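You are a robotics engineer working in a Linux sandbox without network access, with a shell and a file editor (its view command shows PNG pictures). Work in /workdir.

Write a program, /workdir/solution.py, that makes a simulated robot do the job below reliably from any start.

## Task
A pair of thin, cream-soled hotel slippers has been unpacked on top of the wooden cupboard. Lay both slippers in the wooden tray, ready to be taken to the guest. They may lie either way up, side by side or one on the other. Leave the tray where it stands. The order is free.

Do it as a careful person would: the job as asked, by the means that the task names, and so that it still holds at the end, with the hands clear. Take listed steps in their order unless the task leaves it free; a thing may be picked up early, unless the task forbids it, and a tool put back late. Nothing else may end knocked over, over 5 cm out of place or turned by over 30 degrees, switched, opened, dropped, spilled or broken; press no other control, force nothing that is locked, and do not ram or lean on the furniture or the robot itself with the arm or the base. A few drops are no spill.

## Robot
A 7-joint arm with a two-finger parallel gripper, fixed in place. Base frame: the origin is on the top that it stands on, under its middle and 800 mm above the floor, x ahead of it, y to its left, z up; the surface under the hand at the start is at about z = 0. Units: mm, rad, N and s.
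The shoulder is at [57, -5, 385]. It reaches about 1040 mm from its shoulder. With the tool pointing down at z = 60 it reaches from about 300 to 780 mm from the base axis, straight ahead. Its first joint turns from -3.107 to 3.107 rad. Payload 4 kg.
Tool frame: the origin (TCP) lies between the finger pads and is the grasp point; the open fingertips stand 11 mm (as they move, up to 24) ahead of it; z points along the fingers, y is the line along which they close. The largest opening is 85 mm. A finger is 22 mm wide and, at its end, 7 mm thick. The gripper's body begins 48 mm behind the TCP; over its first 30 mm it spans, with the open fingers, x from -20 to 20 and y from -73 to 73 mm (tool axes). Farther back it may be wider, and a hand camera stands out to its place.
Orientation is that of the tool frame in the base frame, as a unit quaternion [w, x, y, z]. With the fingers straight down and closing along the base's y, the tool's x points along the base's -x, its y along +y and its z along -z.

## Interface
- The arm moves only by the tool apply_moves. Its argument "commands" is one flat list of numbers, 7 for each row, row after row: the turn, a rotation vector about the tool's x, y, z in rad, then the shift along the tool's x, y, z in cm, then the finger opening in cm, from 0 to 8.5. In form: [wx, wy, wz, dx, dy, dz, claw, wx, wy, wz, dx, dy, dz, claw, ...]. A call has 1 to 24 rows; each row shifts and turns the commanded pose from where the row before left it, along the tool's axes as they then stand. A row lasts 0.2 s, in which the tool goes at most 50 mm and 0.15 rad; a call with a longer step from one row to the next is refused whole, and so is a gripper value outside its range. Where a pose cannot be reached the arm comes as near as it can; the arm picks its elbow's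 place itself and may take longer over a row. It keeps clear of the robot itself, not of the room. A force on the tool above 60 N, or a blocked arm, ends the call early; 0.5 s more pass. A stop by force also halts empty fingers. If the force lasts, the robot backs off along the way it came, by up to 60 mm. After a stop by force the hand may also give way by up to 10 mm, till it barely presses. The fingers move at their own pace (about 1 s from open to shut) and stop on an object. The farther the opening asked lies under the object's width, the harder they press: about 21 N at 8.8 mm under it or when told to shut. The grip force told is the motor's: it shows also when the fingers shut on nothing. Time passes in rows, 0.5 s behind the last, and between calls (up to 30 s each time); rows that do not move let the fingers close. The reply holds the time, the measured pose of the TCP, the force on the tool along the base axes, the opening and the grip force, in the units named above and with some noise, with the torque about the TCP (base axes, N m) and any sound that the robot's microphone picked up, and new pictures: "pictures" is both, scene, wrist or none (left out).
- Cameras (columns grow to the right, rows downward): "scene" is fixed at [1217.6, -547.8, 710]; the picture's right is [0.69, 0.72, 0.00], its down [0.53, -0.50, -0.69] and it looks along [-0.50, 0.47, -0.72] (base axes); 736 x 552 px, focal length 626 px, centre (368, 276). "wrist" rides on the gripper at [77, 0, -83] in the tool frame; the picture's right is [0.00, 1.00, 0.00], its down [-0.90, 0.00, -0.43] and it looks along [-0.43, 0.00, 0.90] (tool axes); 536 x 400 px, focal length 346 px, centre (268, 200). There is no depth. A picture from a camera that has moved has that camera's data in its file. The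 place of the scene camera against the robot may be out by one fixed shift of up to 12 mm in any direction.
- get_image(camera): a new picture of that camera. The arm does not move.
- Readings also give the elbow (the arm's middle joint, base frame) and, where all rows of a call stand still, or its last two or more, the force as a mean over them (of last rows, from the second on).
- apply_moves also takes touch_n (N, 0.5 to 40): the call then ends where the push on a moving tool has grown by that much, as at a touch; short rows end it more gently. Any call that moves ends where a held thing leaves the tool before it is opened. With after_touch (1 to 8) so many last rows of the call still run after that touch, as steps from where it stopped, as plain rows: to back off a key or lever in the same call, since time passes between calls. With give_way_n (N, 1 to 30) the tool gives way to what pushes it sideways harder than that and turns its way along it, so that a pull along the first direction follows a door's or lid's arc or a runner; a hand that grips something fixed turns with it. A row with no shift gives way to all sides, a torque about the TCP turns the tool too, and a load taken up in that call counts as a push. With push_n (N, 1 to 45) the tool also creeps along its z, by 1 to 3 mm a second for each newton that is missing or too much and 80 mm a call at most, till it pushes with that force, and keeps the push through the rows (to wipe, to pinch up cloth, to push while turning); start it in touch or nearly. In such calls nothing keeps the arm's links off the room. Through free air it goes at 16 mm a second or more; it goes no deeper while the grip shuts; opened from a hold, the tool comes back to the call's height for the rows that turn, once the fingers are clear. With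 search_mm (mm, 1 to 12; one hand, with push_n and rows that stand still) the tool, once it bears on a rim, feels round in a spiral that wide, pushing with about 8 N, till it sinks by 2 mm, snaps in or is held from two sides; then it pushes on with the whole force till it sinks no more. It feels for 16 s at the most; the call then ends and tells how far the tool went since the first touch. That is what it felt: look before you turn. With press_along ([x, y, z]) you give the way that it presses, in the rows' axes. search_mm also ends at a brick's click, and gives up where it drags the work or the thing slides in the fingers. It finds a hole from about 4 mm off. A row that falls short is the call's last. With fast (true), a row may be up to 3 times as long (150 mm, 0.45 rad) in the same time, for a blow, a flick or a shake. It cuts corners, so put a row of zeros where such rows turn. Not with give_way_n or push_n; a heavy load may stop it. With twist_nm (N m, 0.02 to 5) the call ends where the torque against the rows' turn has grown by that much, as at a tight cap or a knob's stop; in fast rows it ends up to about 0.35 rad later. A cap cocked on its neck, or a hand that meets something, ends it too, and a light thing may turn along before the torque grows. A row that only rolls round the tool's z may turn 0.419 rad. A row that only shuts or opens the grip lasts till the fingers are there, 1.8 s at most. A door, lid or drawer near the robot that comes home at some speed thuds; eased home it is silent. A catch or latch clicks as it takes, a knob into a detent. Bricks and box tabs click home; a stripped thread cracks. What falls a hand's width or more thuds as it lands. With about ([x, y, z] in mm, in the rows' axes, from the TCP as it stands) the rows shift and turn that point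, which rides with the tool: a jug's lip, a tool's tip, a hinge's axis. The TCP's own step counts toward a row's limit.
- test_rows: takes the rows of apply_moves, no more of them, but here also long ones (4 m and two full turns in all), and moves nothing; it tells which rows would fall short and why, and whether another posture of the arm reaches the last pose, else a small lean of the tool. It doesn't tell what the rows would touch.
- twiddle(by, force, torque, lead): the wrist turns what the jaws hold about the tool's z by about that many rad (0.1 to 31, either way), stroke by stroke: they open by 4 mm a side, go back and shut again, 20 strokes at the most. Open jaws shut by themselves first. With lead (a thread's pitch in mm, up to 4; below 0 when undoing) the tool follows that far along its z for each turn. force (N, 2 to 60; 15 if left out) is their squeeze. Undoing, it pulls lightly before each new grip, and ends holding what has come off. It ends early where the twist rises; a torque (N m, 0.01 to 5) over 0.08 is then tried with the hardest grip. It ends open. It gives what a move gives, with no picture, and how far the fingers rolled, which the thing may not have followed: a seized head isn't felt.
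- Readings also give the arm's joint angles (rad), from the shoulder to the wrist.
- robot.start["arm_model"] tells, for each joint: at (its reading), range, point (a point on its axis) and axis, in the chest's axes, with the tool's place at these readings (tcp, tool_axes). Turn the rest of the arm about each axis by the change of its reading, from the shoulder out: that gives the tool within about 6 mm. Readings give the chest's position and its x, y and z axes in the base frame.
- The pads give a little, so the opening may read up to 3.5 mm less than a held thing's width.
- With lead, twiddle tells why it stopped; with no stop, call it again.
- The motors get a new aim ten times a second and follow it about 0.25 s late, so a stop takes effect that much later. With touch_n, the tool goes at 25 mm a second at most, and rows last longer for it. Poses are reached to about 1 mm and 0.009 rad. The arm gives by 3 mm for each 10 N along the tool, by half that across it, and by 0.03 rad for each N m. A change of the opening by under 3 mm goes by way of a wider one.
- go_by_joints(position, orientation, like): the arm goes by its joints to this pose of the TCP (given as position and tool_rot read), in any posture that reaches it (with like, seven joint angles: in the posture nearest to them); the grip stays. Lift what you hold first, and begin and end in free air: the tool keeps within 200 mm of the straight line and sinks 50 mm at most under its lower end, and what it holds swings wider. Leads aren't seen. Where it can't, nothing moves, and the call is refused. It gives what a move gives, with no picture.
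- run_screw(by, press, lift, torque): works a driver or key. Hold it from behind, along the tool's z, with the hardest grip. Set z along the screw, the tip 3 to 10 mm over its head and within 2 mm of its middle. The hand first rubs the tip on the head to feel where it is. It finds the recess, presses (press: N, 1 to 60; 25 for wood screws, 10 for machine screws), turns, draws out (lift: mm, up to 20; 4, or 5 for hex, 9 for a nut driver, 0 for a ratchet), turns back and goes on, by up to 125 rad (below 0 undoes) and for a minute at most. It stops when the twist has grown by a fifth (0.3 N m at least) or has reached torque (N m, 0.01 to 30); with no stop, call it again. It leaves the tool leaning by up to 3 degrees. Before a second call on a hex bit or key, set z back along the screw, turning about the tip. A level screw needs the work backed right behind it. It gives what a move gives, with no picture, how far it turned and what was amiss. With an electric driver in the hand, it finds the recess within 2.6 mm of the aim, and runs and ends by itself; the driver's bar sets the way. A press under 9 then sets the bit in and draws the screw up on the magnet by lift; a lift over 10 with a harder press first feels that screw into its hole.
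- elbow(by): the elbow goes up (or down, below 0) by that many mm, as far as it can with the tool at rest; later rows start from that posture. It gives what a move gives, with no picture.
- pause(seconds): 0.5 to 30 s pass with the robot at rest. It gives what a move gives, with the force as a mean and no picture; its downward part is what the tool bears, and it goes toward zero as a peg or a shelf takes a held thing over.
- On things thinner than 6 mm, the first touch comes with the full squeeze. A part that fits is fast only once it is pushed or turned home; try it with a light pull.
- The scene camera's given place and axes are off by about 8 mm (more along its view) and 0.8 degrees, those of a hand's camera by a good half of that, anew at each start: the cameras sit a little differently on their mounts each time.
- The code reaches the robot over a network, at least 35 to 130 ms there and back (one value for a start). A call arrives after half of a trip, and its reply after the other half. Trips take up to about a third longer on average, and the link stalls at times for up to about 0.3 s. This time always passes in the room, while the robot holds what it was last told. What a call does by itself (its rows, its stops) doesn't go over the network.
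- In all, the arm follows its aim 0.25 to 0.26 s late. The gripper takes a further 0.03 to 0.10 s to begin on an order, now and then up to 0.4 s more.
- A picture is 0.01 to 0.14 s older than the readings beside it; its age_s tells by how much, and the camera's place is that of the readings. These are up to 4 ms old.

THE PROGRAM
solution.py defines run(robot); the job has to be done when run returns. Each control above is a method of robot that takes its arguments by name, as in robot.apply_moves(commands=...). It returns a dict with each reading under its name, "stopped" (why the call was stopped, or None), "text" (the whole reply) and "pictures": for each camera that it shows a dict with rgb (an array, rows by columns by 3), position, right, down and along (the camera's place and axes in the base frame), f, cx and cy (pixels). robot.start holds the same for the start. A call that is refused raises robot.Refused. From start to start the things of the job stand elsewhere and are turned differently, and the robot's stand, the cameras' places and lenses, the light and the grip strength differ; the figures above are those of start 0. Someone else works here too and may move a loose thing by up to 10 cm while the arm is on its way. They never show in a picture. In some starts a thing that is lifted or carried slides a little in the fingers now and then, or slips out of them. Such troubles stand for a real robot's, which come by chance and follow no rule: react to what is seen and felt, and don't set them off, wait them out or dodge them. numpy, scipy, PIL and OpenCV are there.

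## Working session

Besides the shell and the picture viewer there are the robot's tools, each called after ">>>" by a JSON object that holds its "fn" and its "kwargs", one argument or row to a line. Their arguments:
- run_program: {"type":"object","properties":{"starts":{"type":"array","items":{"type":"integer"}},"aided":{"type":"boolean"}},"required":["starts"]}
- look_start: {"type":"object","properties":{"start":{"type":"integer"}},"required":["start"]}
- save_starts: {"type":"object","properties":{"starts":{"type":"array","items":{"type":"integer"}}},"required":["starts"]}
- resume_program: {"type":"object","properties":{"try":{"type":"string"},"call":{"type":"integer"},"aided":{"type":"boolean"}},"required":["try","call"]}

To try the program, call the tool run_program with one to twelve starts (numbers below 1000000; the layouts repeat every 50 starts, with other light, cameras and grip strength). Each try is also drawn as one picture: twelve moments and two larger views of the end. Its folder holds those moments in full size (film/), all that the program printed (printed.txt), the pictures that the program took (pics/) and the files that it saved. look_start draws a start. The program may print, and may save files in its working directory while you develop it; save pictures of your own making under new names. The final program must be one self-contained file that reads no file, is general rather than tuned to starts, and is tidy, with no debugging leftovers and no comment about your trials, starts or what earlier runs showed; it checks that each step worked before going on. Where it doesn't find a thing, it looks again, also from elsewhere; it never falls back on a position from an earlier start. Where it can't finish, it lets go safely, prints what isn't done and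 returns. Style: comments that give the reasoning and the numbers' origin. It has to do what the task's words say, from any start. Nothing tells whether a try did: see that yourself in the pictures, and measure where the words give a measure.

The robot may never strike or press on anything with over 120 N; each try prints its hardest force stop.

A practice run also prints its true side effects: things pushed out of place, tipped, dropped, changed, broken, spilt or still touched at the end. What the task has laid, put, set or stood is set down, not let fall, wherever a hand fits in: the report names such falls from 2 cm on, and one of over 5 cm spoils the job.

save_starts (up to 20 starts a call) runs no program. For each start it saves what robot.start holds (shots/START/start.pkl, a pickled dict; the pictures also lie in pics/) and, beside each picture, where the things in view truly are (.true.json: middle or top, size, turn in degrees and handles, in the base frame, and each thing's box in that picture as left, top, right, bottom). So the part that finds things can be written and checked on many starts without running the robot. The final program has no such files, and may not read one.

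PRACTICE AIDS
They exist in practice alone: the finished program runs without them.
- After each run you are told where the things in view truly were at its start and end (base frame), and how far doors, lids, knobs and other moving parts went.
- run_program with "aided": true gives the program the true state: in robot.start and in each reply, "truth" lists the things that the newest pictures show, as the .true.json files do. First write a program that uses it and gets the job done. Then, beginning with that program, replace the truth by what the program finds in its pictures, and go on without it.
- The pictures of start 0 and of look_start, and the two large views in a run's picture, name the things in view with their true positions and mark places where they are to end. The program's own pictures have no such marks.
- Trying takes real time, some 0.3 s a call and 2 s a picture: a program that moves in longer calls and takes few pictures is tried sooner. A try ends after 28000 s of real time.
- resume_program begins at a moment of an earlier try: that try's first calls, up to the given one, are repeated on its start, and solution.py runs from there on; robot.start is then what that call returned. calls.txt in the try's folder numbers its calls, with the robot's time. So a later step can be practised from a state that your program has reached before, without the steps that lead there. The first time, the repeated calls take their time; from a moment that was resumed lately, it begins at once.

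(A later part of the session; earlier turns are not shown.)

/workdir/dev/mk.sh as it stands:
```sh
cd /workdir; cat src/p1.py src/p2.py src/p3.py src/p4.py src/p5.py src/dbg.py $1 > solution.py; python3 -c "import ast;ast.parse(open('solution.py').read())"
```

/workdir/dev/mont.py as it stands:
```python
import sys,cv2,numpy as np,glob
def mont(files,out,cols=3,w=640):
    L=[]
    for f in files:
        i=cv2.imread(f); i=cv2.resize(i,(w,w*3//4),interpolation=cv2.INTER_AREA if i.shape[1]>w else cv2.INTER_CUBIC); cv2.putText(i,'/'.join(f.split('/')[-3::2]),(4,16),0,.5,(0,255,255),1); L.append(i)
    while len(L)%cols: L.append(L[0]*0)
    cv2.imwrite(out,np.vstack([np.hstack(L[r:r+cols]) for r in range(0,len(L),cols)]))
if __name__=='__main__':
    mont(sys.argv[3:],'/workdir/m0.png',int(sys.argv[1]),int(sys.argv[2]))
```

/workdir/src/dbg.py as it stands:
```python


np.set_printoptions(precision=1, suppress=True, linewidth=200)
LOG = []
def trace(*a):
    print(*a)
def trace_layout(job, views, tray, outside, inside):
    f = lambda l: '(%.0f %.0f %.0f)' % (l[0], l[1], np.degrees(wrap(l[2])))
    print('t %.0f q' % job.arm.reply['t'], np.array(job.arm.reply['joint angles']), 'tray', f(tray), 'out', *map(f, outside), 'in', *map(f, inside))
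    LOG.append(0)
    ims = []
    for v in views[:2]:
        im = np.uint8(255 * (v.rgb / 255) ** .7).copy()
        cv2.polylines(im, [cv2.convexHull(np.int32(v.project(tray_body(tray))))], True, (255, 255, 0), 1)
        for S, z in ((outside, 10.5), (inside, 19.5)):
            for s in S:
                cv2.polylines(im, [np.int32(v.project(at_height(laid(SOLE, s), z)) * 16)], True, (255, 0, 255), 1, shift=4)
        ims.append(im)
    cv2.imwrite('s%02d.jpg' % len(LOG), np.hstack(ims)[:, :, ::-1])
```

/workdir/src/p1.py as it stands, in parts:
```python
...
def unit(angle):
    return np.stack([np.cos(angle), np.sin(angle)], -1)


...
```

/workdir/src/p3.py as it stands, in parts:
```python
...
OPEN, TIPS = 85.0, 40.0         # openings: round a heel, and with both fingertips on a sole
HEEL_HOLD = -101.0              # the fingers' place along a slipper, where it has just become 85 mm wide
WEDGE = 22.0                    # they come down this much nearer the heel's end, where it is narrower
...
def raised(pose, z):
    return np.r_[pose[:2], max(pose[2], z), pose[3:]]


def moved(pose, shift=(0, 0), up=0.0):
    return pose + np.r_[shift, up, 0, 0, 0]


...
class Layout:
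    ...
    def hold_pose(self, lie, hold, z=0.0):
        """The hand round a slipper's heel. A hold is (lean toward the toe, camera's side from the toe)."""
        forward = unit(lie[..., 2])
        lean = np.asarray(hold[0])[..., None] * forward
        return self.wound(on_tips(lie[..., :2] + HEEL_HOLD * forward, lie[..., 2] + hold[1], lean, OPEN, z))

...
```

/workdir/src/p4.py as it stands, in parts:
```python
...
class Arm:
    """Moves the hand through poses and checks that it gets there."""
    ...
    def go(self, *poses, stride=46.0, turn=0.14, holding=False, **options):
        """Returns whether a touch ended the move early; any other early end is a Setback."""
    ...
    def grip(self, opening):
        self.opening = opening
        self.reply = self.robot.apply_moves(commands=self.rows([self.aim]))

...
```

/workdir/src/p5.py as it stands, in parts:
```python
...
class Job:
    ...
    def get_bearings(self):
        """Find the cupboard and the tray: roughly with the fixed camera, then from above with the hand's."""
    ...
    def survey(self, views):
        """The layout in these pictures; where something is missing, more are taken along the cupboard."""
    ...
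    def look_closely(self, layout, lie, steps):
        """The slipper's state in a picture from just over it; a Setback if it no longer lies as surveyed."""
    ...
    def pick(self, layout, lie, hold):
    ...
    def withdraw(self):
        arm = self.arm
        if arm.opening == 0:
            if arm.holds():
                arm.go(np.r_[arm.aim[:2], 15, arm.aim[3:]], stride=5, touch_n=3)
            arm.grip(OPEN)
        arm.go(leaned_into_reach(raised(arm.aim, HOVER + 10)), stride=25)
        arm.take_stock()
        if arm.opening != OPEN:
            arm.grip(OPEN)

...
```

View /workdir/runs/016_start24/film.png

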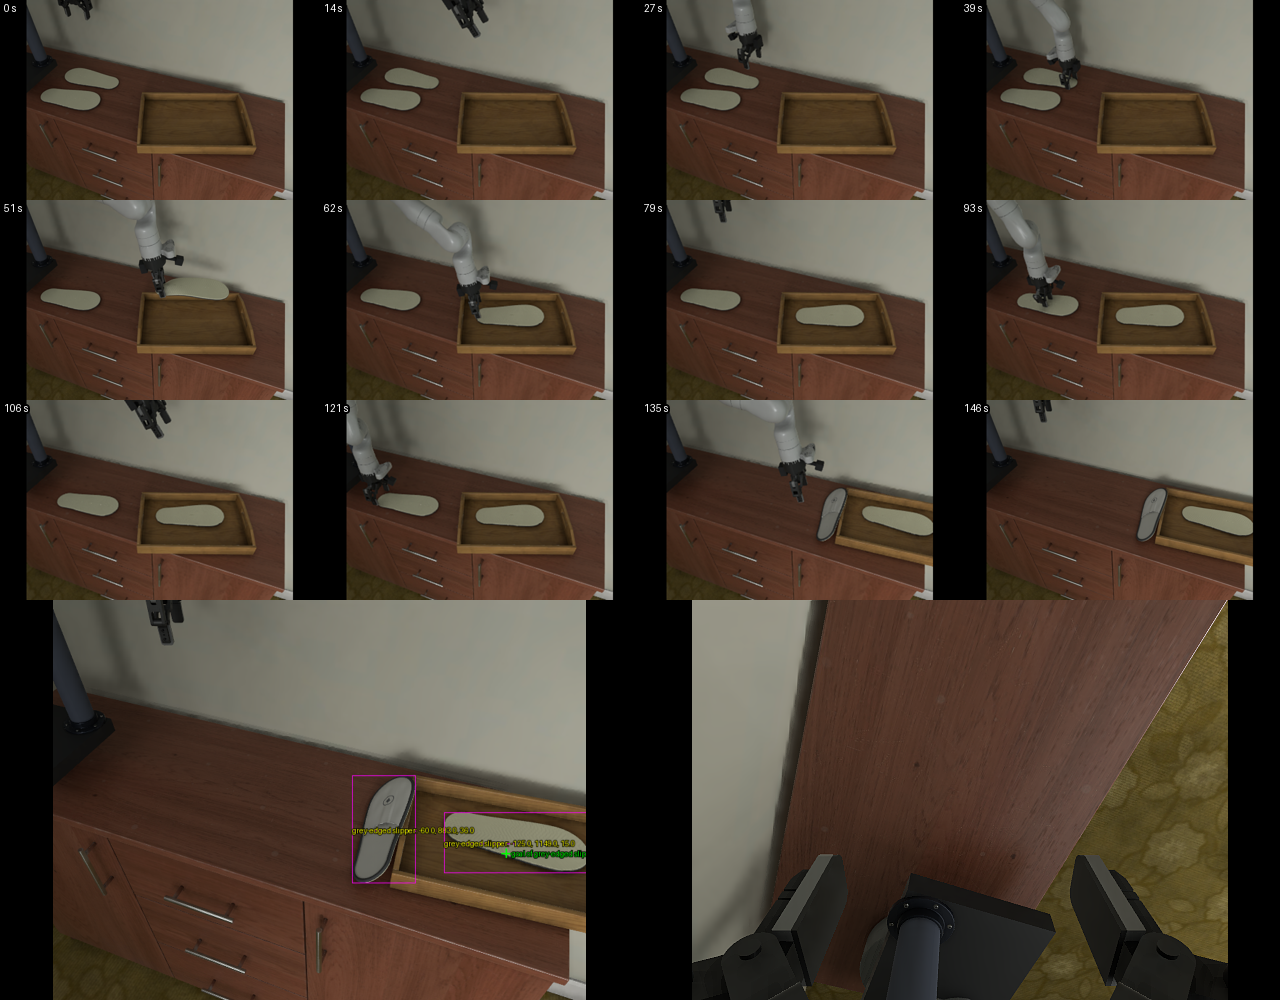

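View /workdir/runs/016_start47/film.png

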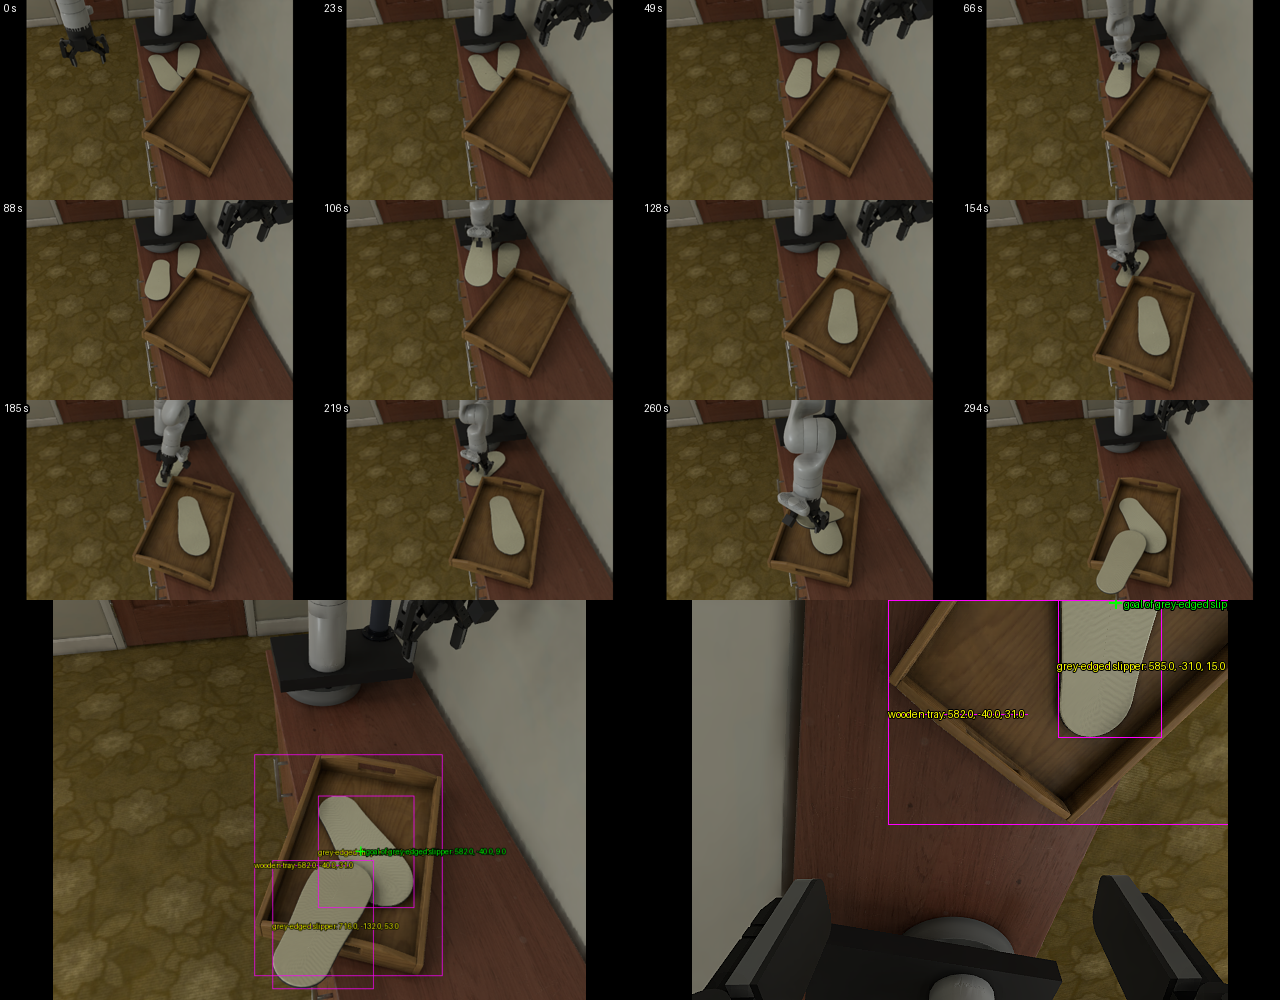

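```bash
cd /workdir && ls runs/016_start24 runs/016_start24/film | head -60; tail -25 runs/016_start24/calls.txt | cut -c1-220
```

```text
runs/016_start24:
calls.txt
film
film.png
pics
printed.txt
s01.jpg
s02.jpg
s03.jpg
s04.jpg
solution.py

runs/016_start24/film:
00_0s.png
01_14s.png
02_27s.png
03_39s.png
04_51s.png
05_62s.png
06_79s.png
07_93s.png
08_106s.png
09_121s.png
10_135s.png
11_146s.png
57 105.5 s elbow
58 106.6 s apply_moves
59 106.7 s get_image
60 111.4 s get_image
61 112.2 s test_rows
62 116.0 s apply_moves
63 116.2 s get_image
64 117.0 s apply_moves
65 120.6 s apply_moves
66 121.6 s apply_moves
67 123.0 s apply_moves
68 124.8 s apply_moves
69 126.0 s apply_moves
70 127.5 s apply_moves
71 129.7 s apply_moves
72 133.5 s apply_moves
73 135.2 s apply_moves
74 136.0 s apply_moves
75 138.8 s apply_moves
76 140.6 s apply_moves
77 140.7 s get_image
78 143.7 s apply_moves
79 144.6 s elbow
80 145.6 s apply_moves
81 145.7 s get_image
```

```bash
cd /workdir && cat > dev/x1.py <<'E'

def run(robot):
    arm = Arm(robot)
    n = [0]
    def st(tag, pic=False):
        r = arm.reply
        print(tag, 't%.1f' % r['t'], 'gap', r['finger_gap'], 'F', r['grip_force'], np.array(r['position']), r['contact_force'], r['wrist_torque'])
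        if pic:
            a = robot.get_image(camera='wrist')['pictures']['wrist']['rgb']; b = robot.get_image(camera='scene')['pictures']['scene']['rgb']
            n[0] += 1
            cv2.imwrite('x%02d.jpg' % n[0], np.hstack([a, b[:400, :536]])[:, :, ::-1])
    st('start')
    p = arm.aim.copy()
    arm.grip(0); st('shut', True)
    arm.go(moved(p, up=22), stride=6); st('up22', True)
    arm.go(raised(p, 100), stride=22); st('100', True)
    arm.go(raised(p, 165), stride=22); st('165', True)
    for i in range(4):
        arm.go(arm.aim, arm.aim, arm.aim, arm.aim); st('wait')
    st('w', True)
    arm.go(moved(arm.aim, (0, 100))); st('fw', True)
E
sh dev/mk.sh dev/x1.py
```

```text
(no output)
```

>>> {"fn": "resume_program", "kwargs": {
  "try": "016_start24",
  "call": 68
}}

```text
start 24: the program ran to its end; ended at 140 s after 21 calls; force stops 0; side effects: slipper grey upper is still touched; picture: runs/017_start24/film.png
truly, at the start (base frame, mm): grey-edged slipper middle [28.0, 362.0, 6.0]; tea tray top [-21.0, 897.0, 9.0], turned -70.0 degrees; grey-edged slipper middle [-119.0, 358.0, 6.0]
truly, at the end (base frame, mm): grey-edged slipper middle [16.0, 559.0, 114.0]; tea tray top [-21.0, 897.0, 9.0], turned -70.0 degrees; grey-edged slipper middle [-65.0, 884.0, 15.0]; top amenity cupboard drawer middle [-4.0, 550.0, -170.0], slid to 0.0 (shut 0.0, open 308.0)
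truly, parts that move: top amenity cupboard drawer slides from 0 (shut) to 308 (open) mm: 0 at the start, 0 to 0 on the way, 0 at the end; middle amenity cupboard drawer slides from 0 (shut) to 308 (open) mm: 0 at the start, 0 to 0 on the way, 0 at the end
start t125.7 gap 85.1 F 0.4 [ 43.4 345.5  10.7] [-0.2, 0.9, 1.5] [-0.04, 0.03, 0.02]
shut t127.2 gap 69.4 F 40.8 [ 42.5 345.9  16.5] [-0.7, -1.7, 16.6] [-0.17, 0.01, -0.02]
up22 t128.9 gap 60.1 F 38.8 [ 43.4 345.   32.3] [0.8, 1.5, -0.2] [0.04, 0.02, -0.01]
100 t131.1 gap 52.7 F 37.5 [ 43.  345.7  99.7] [-0.6, -0.8, 0.8] [0.01, -0.03, -0.01]
165 t132.7 gap 52.1 F 37.7 [ 43.  345.5 165.9] [-0.7, -0.4, -0.3] [-0.04, -0.04, 0.01]
wait t134.3 gap 52.1 F 38.0 [ 43.  345.6 165.2] [0.5, -0.5, 0.0] [-0.06, -0.02, 0.01]
wait t135.8 gap 52.1 F 38.0 [ 43.  345.6 165.2] [0.6, -0.1, -0.5] [-0.04, -0.02, 0.01]
wait t137.2 gap 52.1 F 37.4 [ 43.  345.6 165.2] [0.7, 0.7, 0.2] [-0.05, -0.02, -0.02]
wait t138.6 gap 52.1 F 37.5 [ 43.  345.6 165.2] [1.3, -0.4, 0.1] [-0.02, 0.0, 0.01]
w t138.6 gap 52.1 F 37.5 [ 43.  345.6 165.2] [1.3, -0.4, 0.1] [-0.02, 0.0, 0.01]
fw t140.1 gap 52.1 F 37.4 [ 43.4 446.1 164.4] [-0.1, 0.7, 0.0] [-0.08, 0.03, -0.03]
```

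```bash
cd /workdir && python3 dev/mont.py 2 1500 runs/017_start24/x0*.jpg
```

```text
(no output)
```

View /workdir/m0.png

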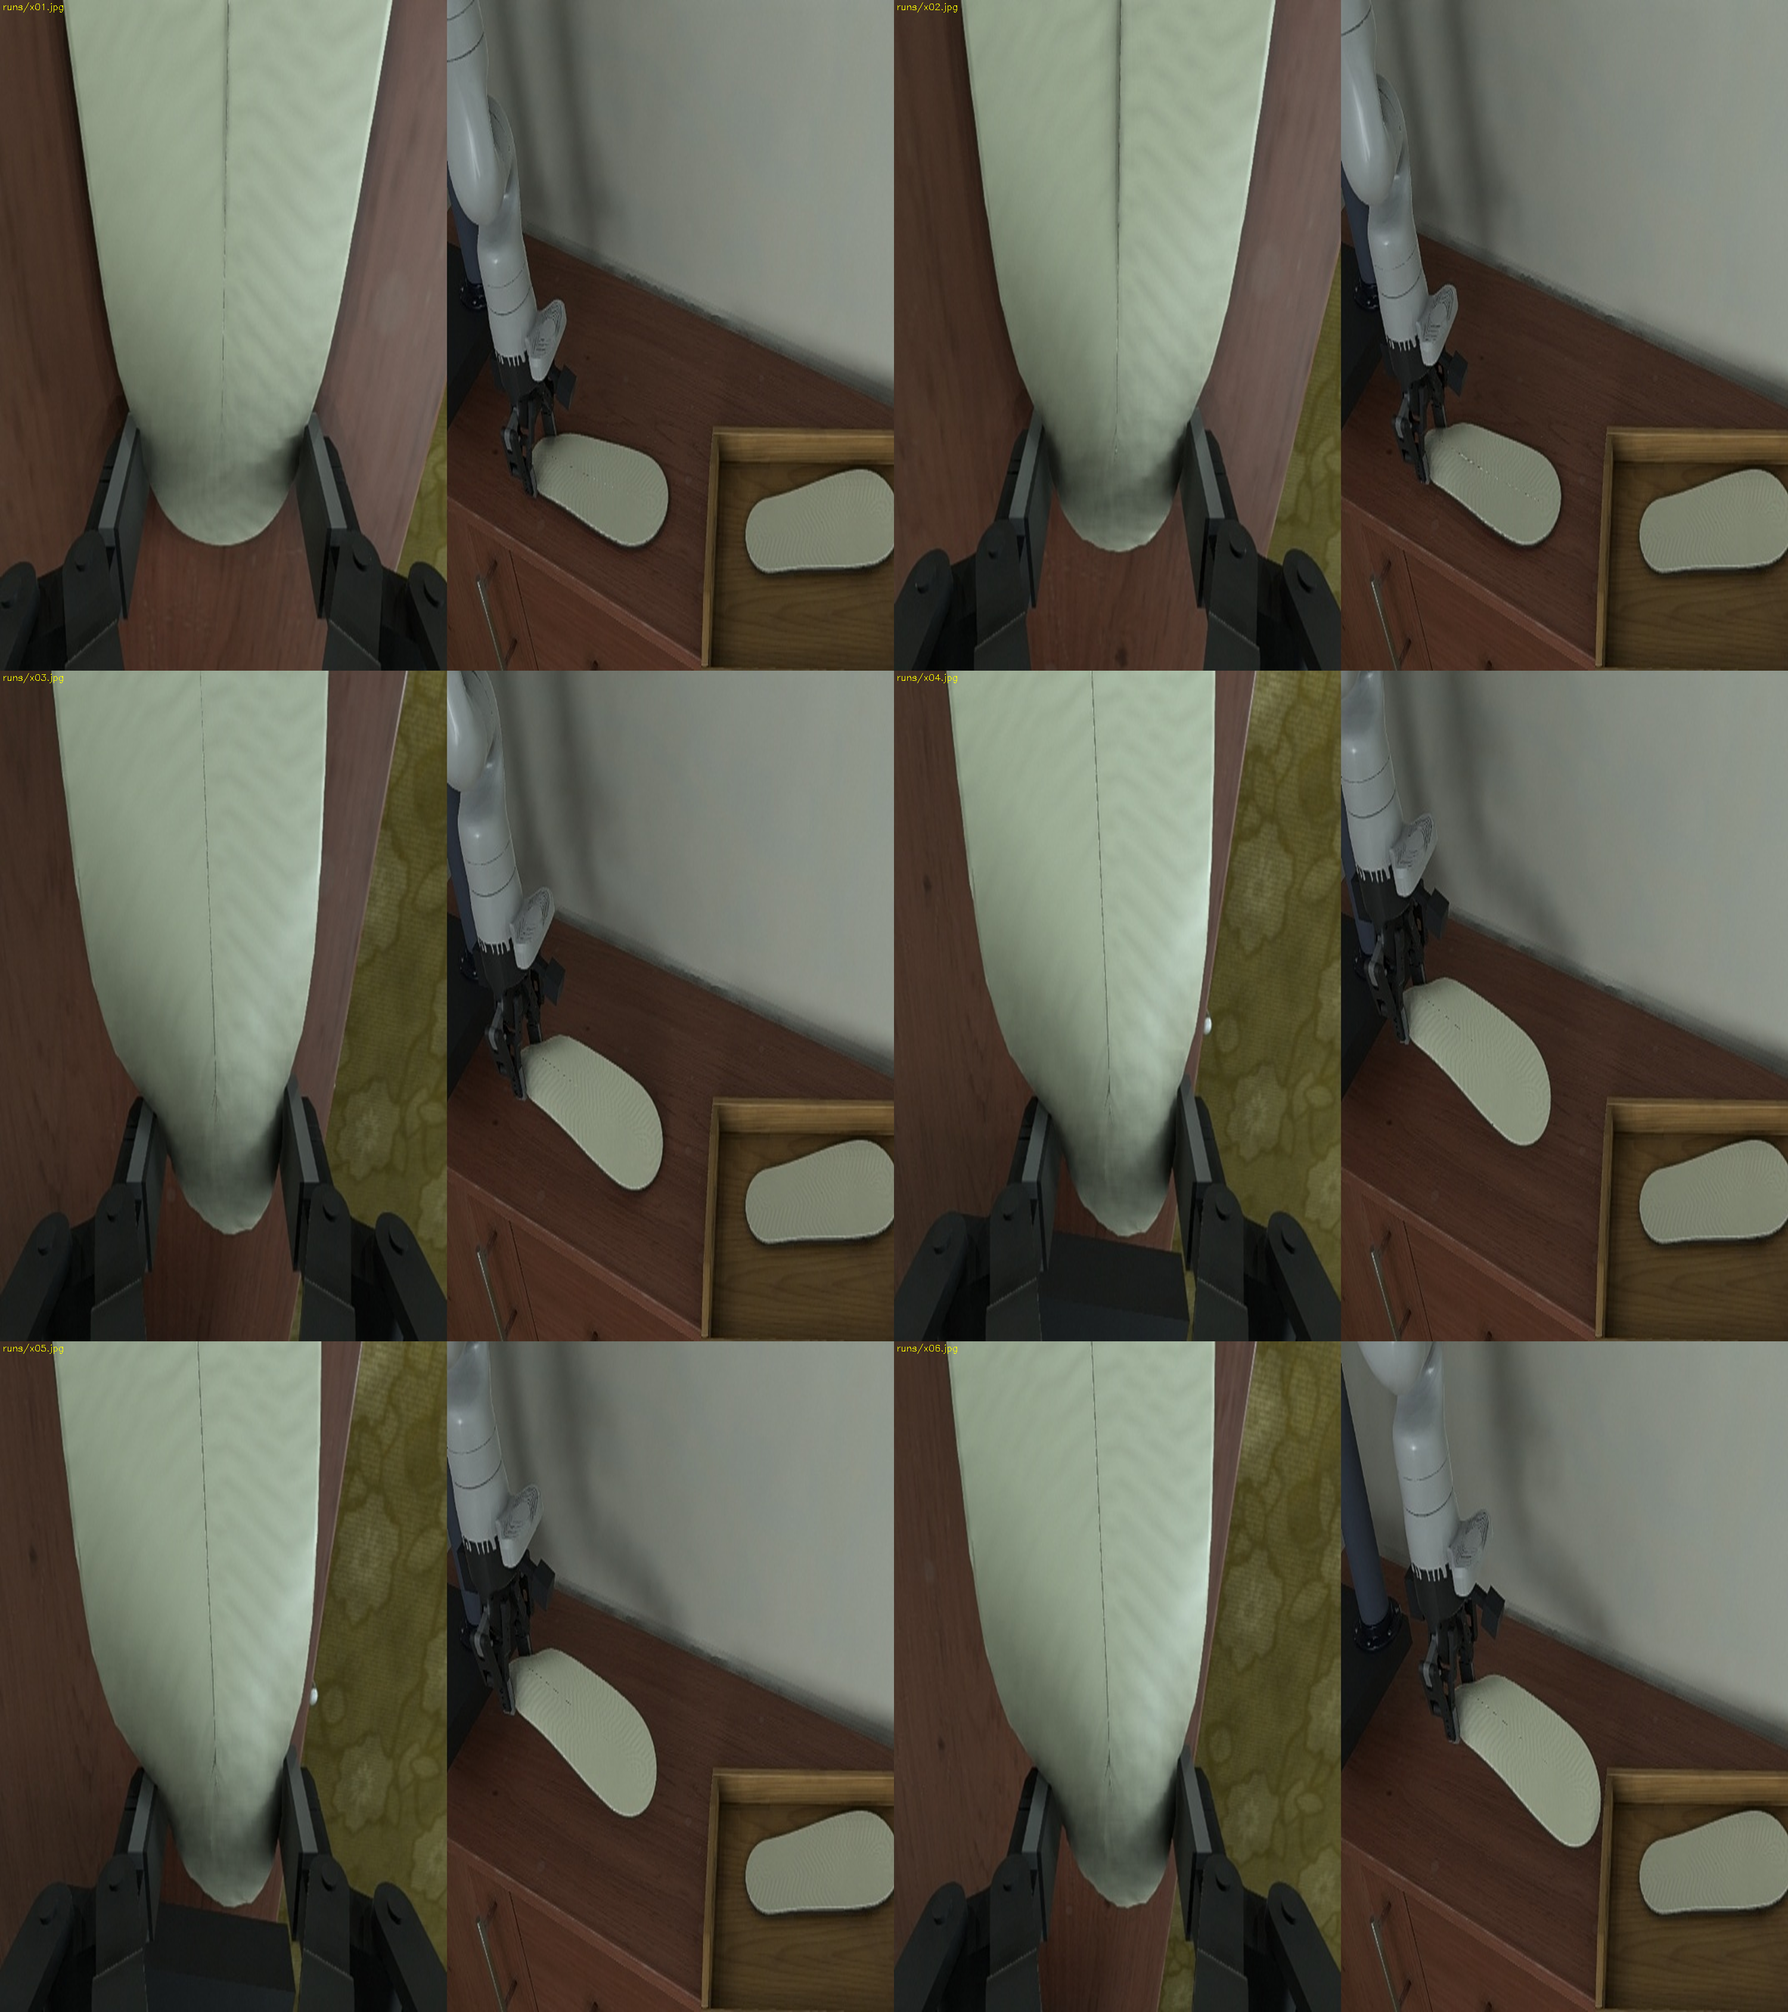

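```bash
cd /workdir && cat > dev/x1.py <<'E'

def run(robot):
    arm = Arm(robot)
    n = [0]
    def st(tag, pic=False):
        r = arm.reply
        print(tag, 't%.1f' % r['t'], 'gap', r['finger_gap'], 'F', r['grip_force'], np.array(r['position']), r['contact_force'], r['wrist_torque'])
        if pic:
            a = robot.get_image(camera='wrist')['pictures']['wrist']['rgb']; b = robot.get_image(camera='scene')['pictures']['scene']['rgb']
            n[0] += 1
            cv2.imwrite('x%02d.jpg' % n[0], np.hstack([a, b[:400, :536]])[:, :, ::-1])
    st('start')
    p = arm.aim.copy()
    for o in (78, 74.5, 71):
        arm.grip(o); st('shut%d' % o)
    arm.go(moved(p, up=22), stride=6); st('up22')
    arm.go(raised(p, 100), stride=22); st('100')
    arm.go(raised(p, 165), stride=22); st('165', True)
    arm.go(moved(arm.aim, (0, 100)), arm.aim, moved(arm.aim, (50, 0)), arm.aim); st('fw', True)
    for o in (67.5, 64, 60):
        arm.grip(o); st('shut%d' % o)
        arm.go(moved(arm.aim, (0, 100)), arm.aim, moved(arm.aim, (50, 0)), arm.aim); st('fw', True)
    print(robot.start['text'])
E
sh dev/mk.sh dev/x1.py; cat dev/mont.py
```

```text
import sys,cv2,numpy as np,glob
def mont(files,out,cols=3,w=640):
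    L=[]
    for f in files:
        i=cv2.imread(f); i=cv2.resize(i,(w,w*3//4),interpolation=cv2.INTER_AREA if i.shape[1]>w else cv2.INTER_CUBIC); cv2.putText(i,'/'.join(f.split('/')[-3::2]),(4,16),0,.5,(0,255,255),1); L.append(i)
    while len(L)%cols: L.append(L[0]*0)
    cv2.imwrite(out,np.vstack([np.hstack(L[r:r+cols]) for r in range(0,len(L),cols)]))
if __name__=='__main__':
    mont(sys.argv[3:],'/workdir/m0.png',int(sys.argv[1]),int(sys.argv[2]))
```

>>> {"fn": "resume_program", "kwargs": {
  "try": "016_start24",
  "call": 68
}}

```text
start 24: the program ran to its end; ended at 149 s after 23 calls; force stops 0; side effects: slipper grey upper is still touched; picture: runs/018_start24/film.png
truly, at the start (base frame, mm): grey-edged slipper middle [28.0, 362.0, 6.0]; tea tray top [-21.0, 897.0, 9.0], turned -70.0 degrees; grey-edged slipper middle [-119.0, 358.0, 6.0]
truly, at the end (base frame, mm): grey-edged slipper middle [29.0, 466.0, 122.0]; tea tray top [-21.0, 897.0, 9.0], turned -70.0 degrees; grey-edged slipper middle [-65.0, 884.0, 15.0]; top amenity cupboard drawer middle [-4.0, 550.0, -170.0], slid to 0.0 (shut 0.0, open 308.0)
truly, parts that move: top amenity cupboard drawer slides from 0 (shut) to 308 (open) mm: 0 at the start, 0 to 0 on the way, 0 at the end
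start t125.7 gap 85.1 F 0.4 [ 43.4 345.5  10.7] [-0.2, 0.9, 1.5] [-0.04, 0.03, 0.02]
shut78 t127.3 gap 80.2 F 9.4 [ 42.8 345.4  12.9] [-0.1, -1.3, 5.1] [-0.04, -0.01, 0.0]
shut74 t128.3 gap 78.2 F 17.3 [ 42.5 345.3  13.7] [-0.3, -0.9, 7.2] [-0.03, -0.05, 0.0]
shut71 t129.3 gap 75.6 F 25.1 [ 43.3 345.5  14.3] [0.4, -1.2, 10.8] [-0.06, 0.04, -0.01]
up22 t130.8 gap 74.8 F 20.3 [ 43.3 345.4  32.7] [0.9, 0.3, -0.7] [-0.02, -0.02, -0.01]
100 t132.2 gap 74.8 F 20.3 [ 43.3 344.6 100.5] [-0.3, 0.1, -0.6] [-0.05, -0.01, -0.01]
165 t133.4 gap 74.8 F 19.4 [ 42.4 345.4 166.2] [0.3, 0.6, -1.4] [-0.07, -0.04, -0.02]
fw t136.3 gap 74.2 F 19.9 [ 42.3 344.8 164.5] [-0.4, -0.9, -0.3] [-0.02, 0.01, 0.01]
shut67 t137.5 gap 71.9 F 23.5 [ 42.5 344.8 164.3] [0.4, 0.2, -0.2] [-0.05, -0.02, 0.04]
fw t140.1 gap 71.9 F 23.4 [ 43.3 344.8 164.5] [0.1, -0.6, -0.5] [-0.01, 0.0, -0.05]
shut64 t141.7 gap 69.4 F 27.1 [ 43.4 344.9 164.2] [-0.4, -0.2, -1.2] [-0.04, 0.01, 0.01]
fw t144.3 gap 69.4 F 26.5 [ 42.6 345.8 164.6] [-1.1, -0.4, -0.6] [-0.01, -0.02, 0.0]
shut60 t145.9 gap 66.3 F 30.1 [ 42.7 345.8 164.3] [0.0, 0.7, -0.1] [-0.06, -0.01, -0.03]
fw t148.5 gap 67.0 F 29.7 [ 42.5 345.3 164.6] [-0.8, 0.5, -0.7] [-0.02, -0.05, -0.02]
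t: 125.7
position: [43.4, 345.5, 10.7]
tool_rot: [-0.001, 0.663, 0.749, 0.001]
contact_force: [-0.2, 0.9, 1.5]
wrist_torque: [-0.04, 0.03, 0.02]
finger_gap: 85.1
grip_force: 0.4
joint angles: [1.607, 0.935, -0.01, 2.183, 0.379, 0.023, -0.298]
elbow: [54.5, 337.0, 635.7]
joints allow a turn about the tool's z of: [4.538, -4.363]
chest position: [0.1, 0.1, 384.7]
chest axes: [[1.0, 0.0, 0.0], [0.0, 1.0, 0.0], [0.0, 0.0, 1.0]]
```

```bash
cd /workdir && cat > dev/st.py <<'E'
import sys,cv2,numpy as np
# stack pictures keeping aspect: st.py COLS WIDTH files
c,w=int(sys.argv[1]),int(sys.argv[2]); L=[]
for f in sys.argv[3:]:
    i=cv2.imread(f); i=cv2.resize(i,(w,int(w*i.shape[0]/i.shape[1])),interpolation=cv2.INTER_AREA); cv2.putText(i,'/'.join(f.split('/')[-2:]),(4,14),0,.45,(0,255,255),1); L.append(i)
h=max(i.shape[0] for i in L); L=[np.pad(i,((0,h-i.shape[0]),(0,0),(0,0))) for i in L]
while len(L)%c: L.append(L[0]*0)
cv2.imwrite('/workdir/m0.png',np.vstack([np.hstack(L[r:r+c]) for r in range(0,len(L),c)]))
E
python3 dev/st.py 2 760 runs/016_start47/s0[4-8].jpg runs/016_start41/s02.jpg runs/016_start8/s05.jpg runs/016_start24/s04.jpg; cat runs/016_start47/calls.txt | awk '$2>128' | tr '\n' ';' | sed 's/ s / /g; s/apply_moves/m/g'; echo; ls runs/016_start47/pics | grep png | tr '\n' ' '; echo; head -12 runs/016_start40/printed.txt;  cat runs/016_start40/calls.txt | awk '$2>45 && $2<130' | tr '\n' ';' | sed 's/ s / /g; s/apply_moves/m/g';  ls runs/016_start40/pics | grep png | tr '\n' ' '
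```

```text
77 128.5 elbow;78 129.5 m;79 129.6 get_image;80 136.7 test_rows;81 140.4 m;82 140.5 get_image;83 142.3 m;84 145.3 m;85 148.2 m;86 149.0 m;87 153.8 m;88 155.3 m;89 156.3 m;90 157.6 m;91 160.8 m;92 161.6 elbow;93 162.6 m;94 162.7 get_image;95 164.9 m;96 166.2 elbow;97 167.2 m;98 167.2 get_image;99 173.9 test_rows;100 177.5 m;101 177.5 get_image;102 178.9 m;103 182.1 m;104 184.8 m;105 185.6 m;106 188.3 m;107 189.9 m;108 191.0 m;109 192.4 m;110 195.2 m;111 196.0 elbow;112 197.0 m;113 197.0 get_image;114 199.4 m;115 200.4 m;116 200.4 get_image;117 206.8 test_rows;118 210.3 m;119 210.4 get_image;120 211.8 m;121 215.1 m;122 217.6 m;123 218.9 m;124 221.7 m;125 223.2 m;126 224.3 m;127 225.7 m;128 229.1 m;129 230.1 elbow;130 231.1 m;131 231.1 get_image;132 233.5 m;133 234.5 m;134 234.5 get_image;135 239.8 get_image;136 240.5 test_rows;137 244.1 m;138 244.2 get_image;139 245.0 m;140 248.4 m;141 249.4 m;142 250.7 m;143 252.5 m;144 253.4 m;145 254.8 m;146 257.0 m;147 260.1 m;148 260.2 get_image;149 261.8 m;150 265.4 m;151 266.3 m;152 268.5 m;153 269.4 m;154 271.4 m;155 272.3 m;156 274.5 m;157 275.6 m;158 277.6 m;159 278.5 m;160 280.7 m;161 281.9 m;162 283.8 m;163 284.8 m;164 286.1 m;165 288.8 m;166 289.8 m;167 289.8 get_image;168 292.4 m;169 293.2 elbow;170 294.2 m;171 294.2 get_image;
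000_scene.png 000_wrist.png 007_wrist.png 012_wrist.png 016_wrist.png 031_wrist.png 035_wrist.png 036_scene.png 039_wrist.png 056_wrist.png 060_wrist.png 061_scene.png 064_wrist.png 077_scene.png 091_wrist.png 096_wrist.png 100_wrist.png 115_wrist.png 119_wrist.png 123_wrist.png 137_wrist.png 140_wrist.png 144_wrist.png 158_wrist.png 161_wrist.png 162_scene.png 165_wrist.png 176_scene.png 197_wrist.png 201_wrist.png 
t 13 q [ 0.3  0.6  0.1  0.9 -0.1  1.4  0. ] tray (615 129 8) out (330 28 27) (173 94 135) in
slide [173.   93.9 135.5] [209.   58.5  33.7  -0.8  -0.4   0.4]
   close [ 3.4 -5.6] z 10 sole 84/84
   press level -1.5 [0.5, -1.0, 2.6]
   slid [1.5, -2.7, 6.6] [-0.1 -0.9  1.7]
t 50 q [ 0.4  0.6  0.4  1.  -0.3  1.4  0.2] tray (615 130 8) out (145 178 -179) (328 28 27) in
pick_and_lay [144.7 177.8 180.6] [0.  3.1]
   close [-4.4  0.1] z 9 sole 68/68
   down [0.4 0.  1.5] [-0.7, -0.6, 0.8]
   gap 71.9 33.0 [0.6, -2.1, 14.9]
   tray change [ 0.5 -1.5  0.4]
   stop: stopped in row 15: the force on the tool passed its limit at 60 N (the readings are from after the stop); the commanded pose is now the measured one
21 45.2 elbow;22 46.1 m;23 46.2 get_image;24 48.4 m;25 49.6 elbow;26 50.5 m;27 50.6 get_image;28 55.9 get_image;29 56.6 test_rows;30 60.4 m;31 60.4 get_image;32 61.3 m;33 64.7 m;34 65.7 m;35 67.0 m;36 68.8 m;37 70.5 m;38 71.8 m;39 74.8 m;40 77.9 m;41 78.0 get_image;42 79.6 m;43 83.3 m;44 84.3 m;45 85.3 m;46 86.6 m;47 88.9 m;48 89.7 elbow;49 90.7 m;50 90.7 get_image;51 92.9 m;52 93.8 elbow;53 94.7 m;54 94.7 get_image;55 100.4 test_rows;56 103.0 m;57 103.0 get_image;58 103.9 m;59 106.2 m;60 107.1 elbow;61 108.0 m;62 108.1 get_image;63 110.3 m;64 111.1 elbow;65 112.1 m;66 112.1 get_image;67 117.5 test_rows;68 120.9 m;69 120.9 get_image;70 121.8 m;71 124.1 m;72 125.0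 elbow;73 125.9 m;74 126.0 get_image;75 128.2 m;76 129.0 elbow;000_scene.png 000_wrist.png 006_wrist.png 010_wrist.png 014_wrist.png 030_wrist.png 035_wrist.png 036_scene.png 039_wrist.png 052_scene.png 063_wrist.png 068_wrist.png 072_wrist.png 078_wrist.png 083_wrist.png 087_wrist.png 092_wrist.png 097_wrist.png 101_wrist.png 130_wrist.png 134_wrist.png 138_wrist.png 151_wrist.png 154_wrist.png 155_scene.png 158_wrist.png 169_scene.png 186_wrist.png 191_wrist.png 
```

View /workdir/m0.png

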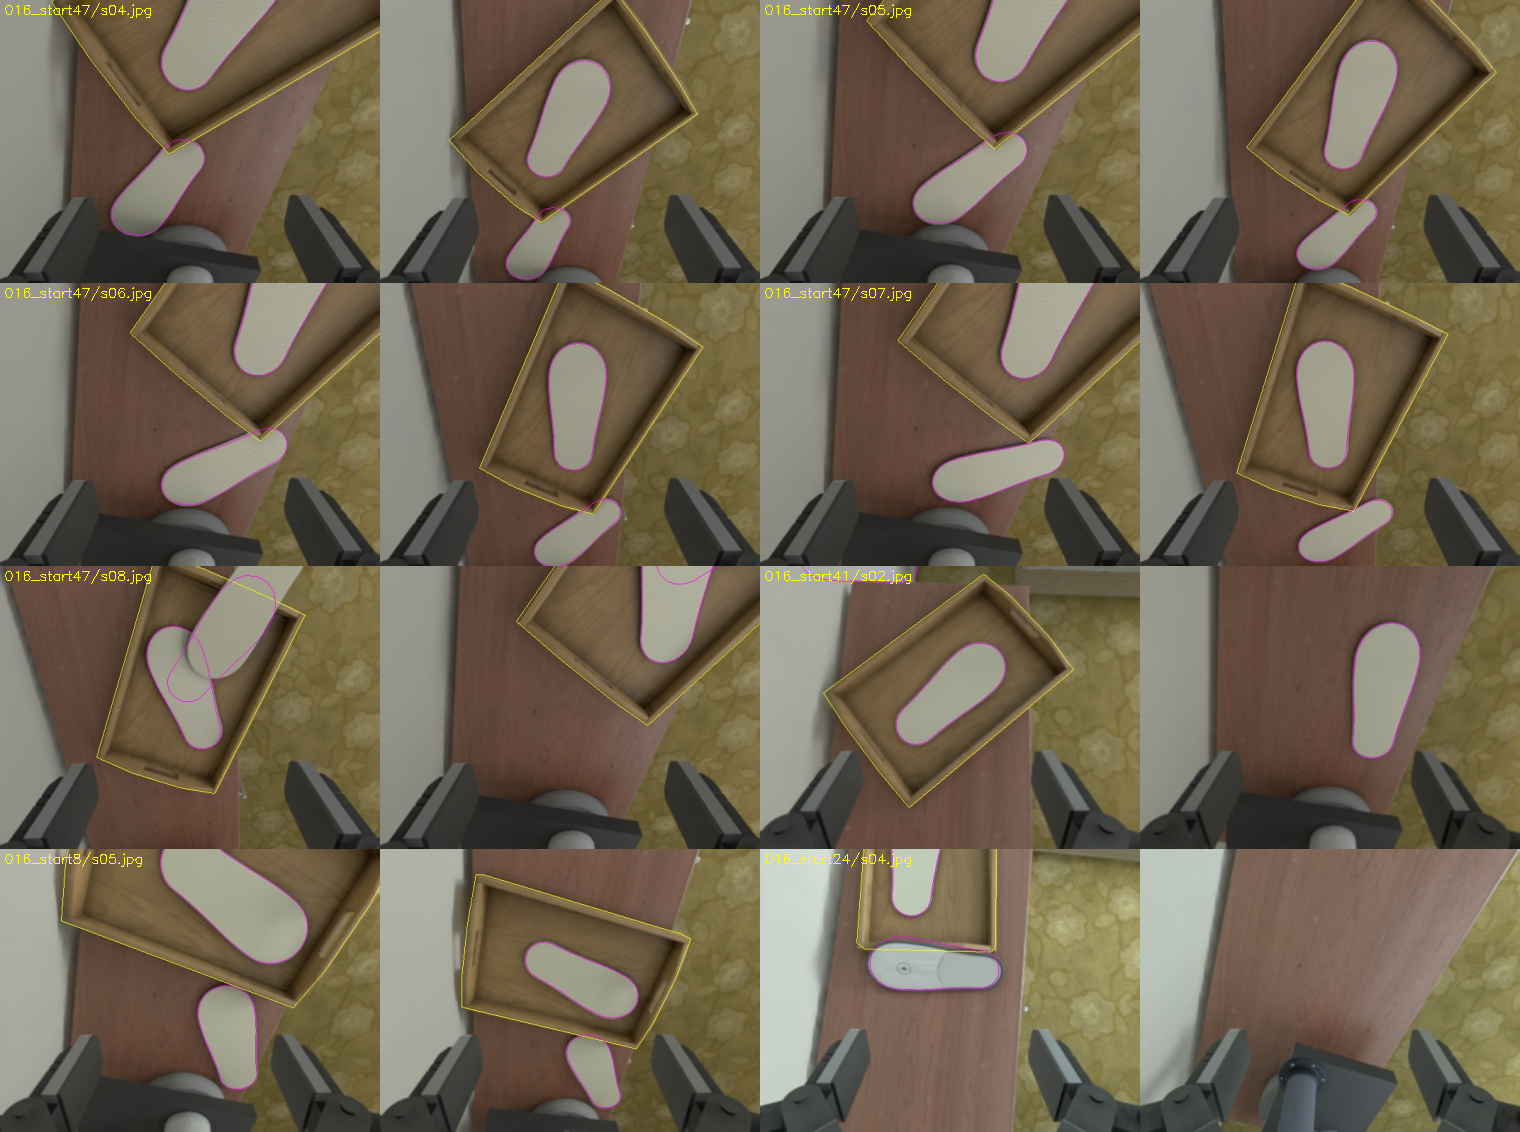

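```bash
cd /workdir && cat > dev/xh.py <<'E'

class X:
    def __init__(self, robot):
        self.robot, self.arm, self.n = robot, Arm(robot), 0
    def st(self, tag, pic=False):
        r = self.arm.reply
        print(tag, 't%.1f' % r['t'], 'gap', r['finger_gap'], 'F', r['grip_force'], np.array(r['position']), r['contact_force'], r['wrist_torque'], np.array(r['joint angles']), r.get('elbow'))
        if pic:
            a = self.robot.get_image(camera='wrist')['pictures']['wrist']['rgb']; b = self.robot.get_image(camera='scene')['pictures']['scene']['rgb']
            self.n += 1
            cv2.imwrite('x%02d.jpg' % self.n, np.uint8(255 * (np.hstack([a, cv2.resize(b, (533, 400), interpolation=cv2.INTER_AREA)]) / 255) ** .7)[:, :, ::-1])
E
cat > dev/x1.py <<'E'
def run(robot):
    x = X(robot); arm = x.arm; arm.opening = 0
    x.st('start', True)
    print(arm.aim)
    low = arm.aim.copy()
    arm.grip(OPEN); x.st('open', True)
    back = moved(low, 14 * unit(low[3]), 2)
    arm.go(back, stride=7); x.st('back', True)
    arm.go(moved(back, up=28), stride=7); x.st('up', True)
E
sh dev/mk.sh "dev/xh.py dev/x1.py"
```

```text
(no output)
```

>>> {"fn": "resume_program", "kwargs": {
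  "try": "016_start47",
  "call": 150
}}

```text
start 47: the program ran to its end; ended at 272 s after 11 calls; force stops 0; side effects: slipper grey upper on the floor; tea tray is still touched; picture: runs/019_start47/film.png
truly, at the start (base frame, mm): grey-edged slipper middle [269.0, -33.0, 6.0]; tea tray top [553.0, 53.0, 12.0], turned 136.0 degrees; grey-edged slipper middle [181.0, 108.0, 6.0]
truly, at the end (base frame, mm): grey-edged slipper middle [151.0, -306.0, -796.0]; tea tray top [564.0, 30.0, 9.0], turned 140.0 degrees; grey-edged slipper middle [179.0, -46.0, 6.0]; wooden tray middle [564.0, 30.0, 31.0], turned 140.0 degrees; top amenity cupboard drawer middle [500.0, 3.0, -170.0], slid to 0.0 (shut 0.0, open 308.0)
truly, parts that move: top amenity cupboard drawer slides from 0 (shut) to 308 (open) mm: 0 at the start, 0 to 0 on the way, 0 at the end; left amenity cupboard door turns from 0 (shut) to 108 (open) degrees: 0 at the start, 0 to 0 on the way, 0 at the end
start t267.0 gap 0.0 F 16.9 [ 666.5 -111.3   33. ] [-0.3, -0.6, -0.2] [0.0, 0.03, -0.01] [-0.2  1.1  0.   1.2 -0.   0.8 -0.6] [435.8, -75.2, 560.8]
[ 666.5 -111.3   33.    -0.8    0.     0. ]
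open t269.2 gap 84.7 F 0.1 [ 666.2 -110.9   33.1] [0.1, -1.1, -0.2] [0.0, -0.02, 0.0] [-0.2  1.1  0.   1.2 -0.   0.8 -0.6] [435.8, -75.2, 560.8]
back t270.6 gap 85.1 F 0.4 [ 674.4 -119.2   34.2] [-2.3, 2.8, 0.8] [0.02, -0.05, 0.16] [-0.2  1.2  0.   1.1 -0.   0.8 -0.6] [436.2, -83.3, 550.9]
up t272.3 gap 84.8 F 0.0 [ 675.9 -119.7   62.8] [0.1, 0.3, -0.4] [0.02, 0.04, 0.04] [-0.2  1.1  0.   1.1 -0.   0.9 -0.6] [429.0, -78.9, 570.9]
```

```bash
cd /workdir && python3 dev/st.py 2 900 runs/019_start47/x0*.jpg
```

```text
(no output)
```

View /workdir/m0.png

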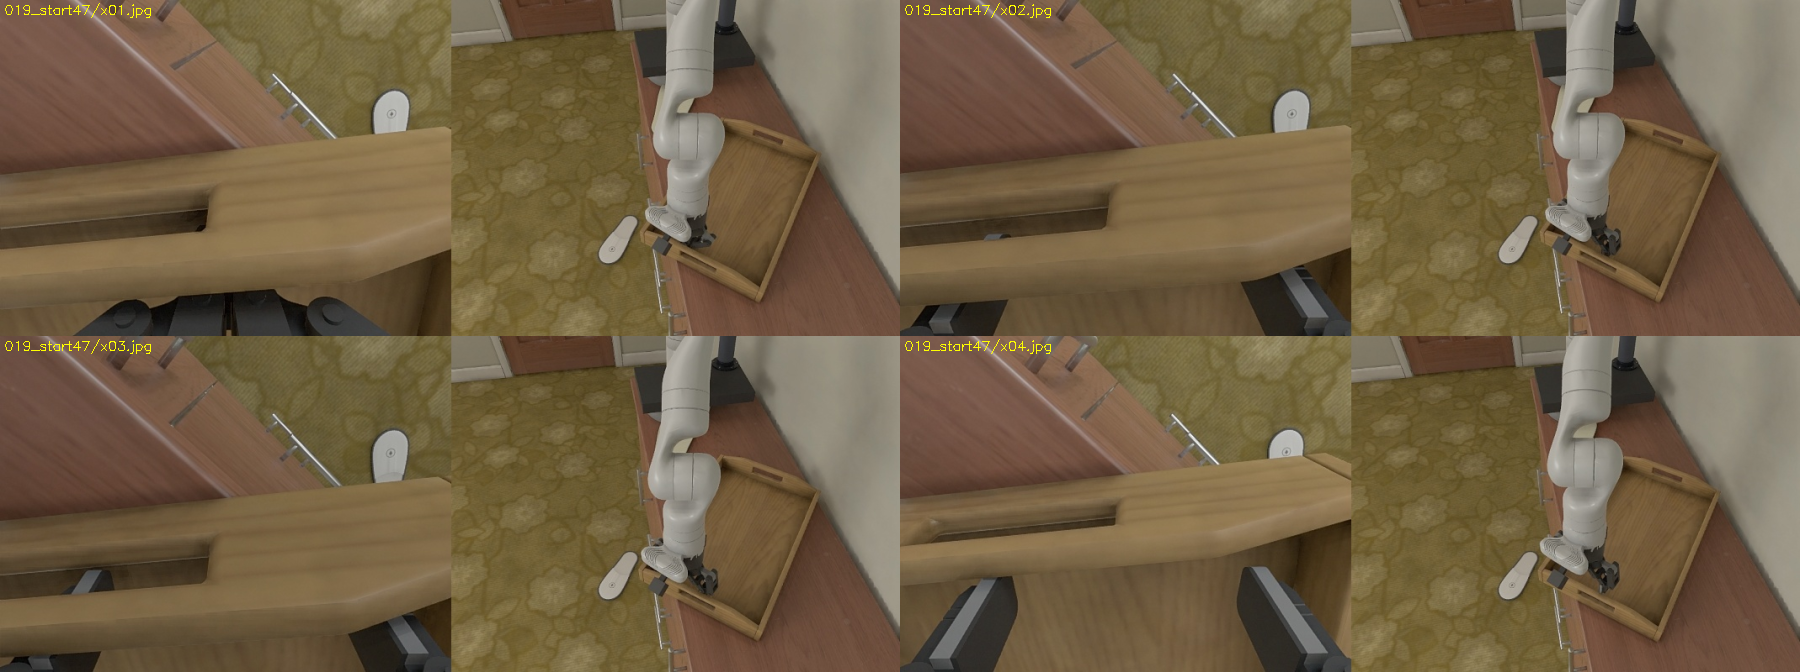

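```bash
cd /workdir && python3 - <<'E'
p=open('src/p5.py').read()
p=p.replace("        arm.grip(0)\n","        arm.grip(SQUEEZE)\n").replace("if arm.opening == 0:","if arm.opening == SQUEEZE:")
open('src/p5.py','w').write(p)
p=open('src/p3.py').read()
p=p.replace("HEEL_HOLD = -101.0 ","SQUEEZE = 70.0                  # presses a heel with about 20 N; from 30 N on it may buckle\nHEEL_HOLD = -101.0 ")
open('src/p3.py','w').write(p)
E
cat > dev/x1.py <<'E'
def run(robot):
    global HEEL_HOLD, WEDGE
    job = Job(robot); x = X(robot); arm = x.arm = job.arm
    layout = job.survey(job.get_bearings())
    lie = max(layout.outside, key=lambda l: l[1])
    for s in (-111, -106, -101, -96, -90):
        HEEL_HOLD = s; WEDGE = s + 123
        hold = (0., np.pi)
        lie[:] = job.pick(layout, lie, hold)
        p = layout.hold_pose(lie, hold)
        arm.go(raised(arm.aim, 165), stride=22); arm.go(moved(arm.aim, (30, 0)), arm.aim, arm.aim)
        r = robot.get_image(camera='scene')
        t = [t for t in r['truth'] if 'slipper' in t['name']]; t = max(t, key=lambda t: np.array(t['corners'])[:, 2].mean())
        print('HOLD', s, 'gap', arm.reply['finger_gap'], arm.reply['grip_force'], 'corners z', np.array(t['corners'])[:, 2], t.get('centre'))
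        arm.go(raised(p, 40), stride=22); arm.go(moved(p, up=5), stride=5, touch_n=3)
        arm.grip(OPEN); x.st(' open')
        arm.go(moved(arm.aim, up=40), stride=7); x.st(' up', True)
        arm.grip(60); x.st(' test'); 
        if arm.reply['finger_gap'] > 64:
            arm.go(moved(p, up=5), stride=5, touch_n=3); arm.grip(OPEN); arm.go(moved(arm.aim, -14 * unit(lie[2])), moved(arm.aim, -14 * unit(lie[2]), 40), stride=7); x.st(' again', True)
        arm.grip(OPEN)
        arm.go(raised(arm.aim, 150), raised(arm.aim, 150))
        lie[:] = job.look_closely(layout, lie, (2, 2, .02, 0, 0))[1][:3]
E
sh dev/mk.sh "dev/xh.py dev/x1.py"
```

```text
(no output)
```

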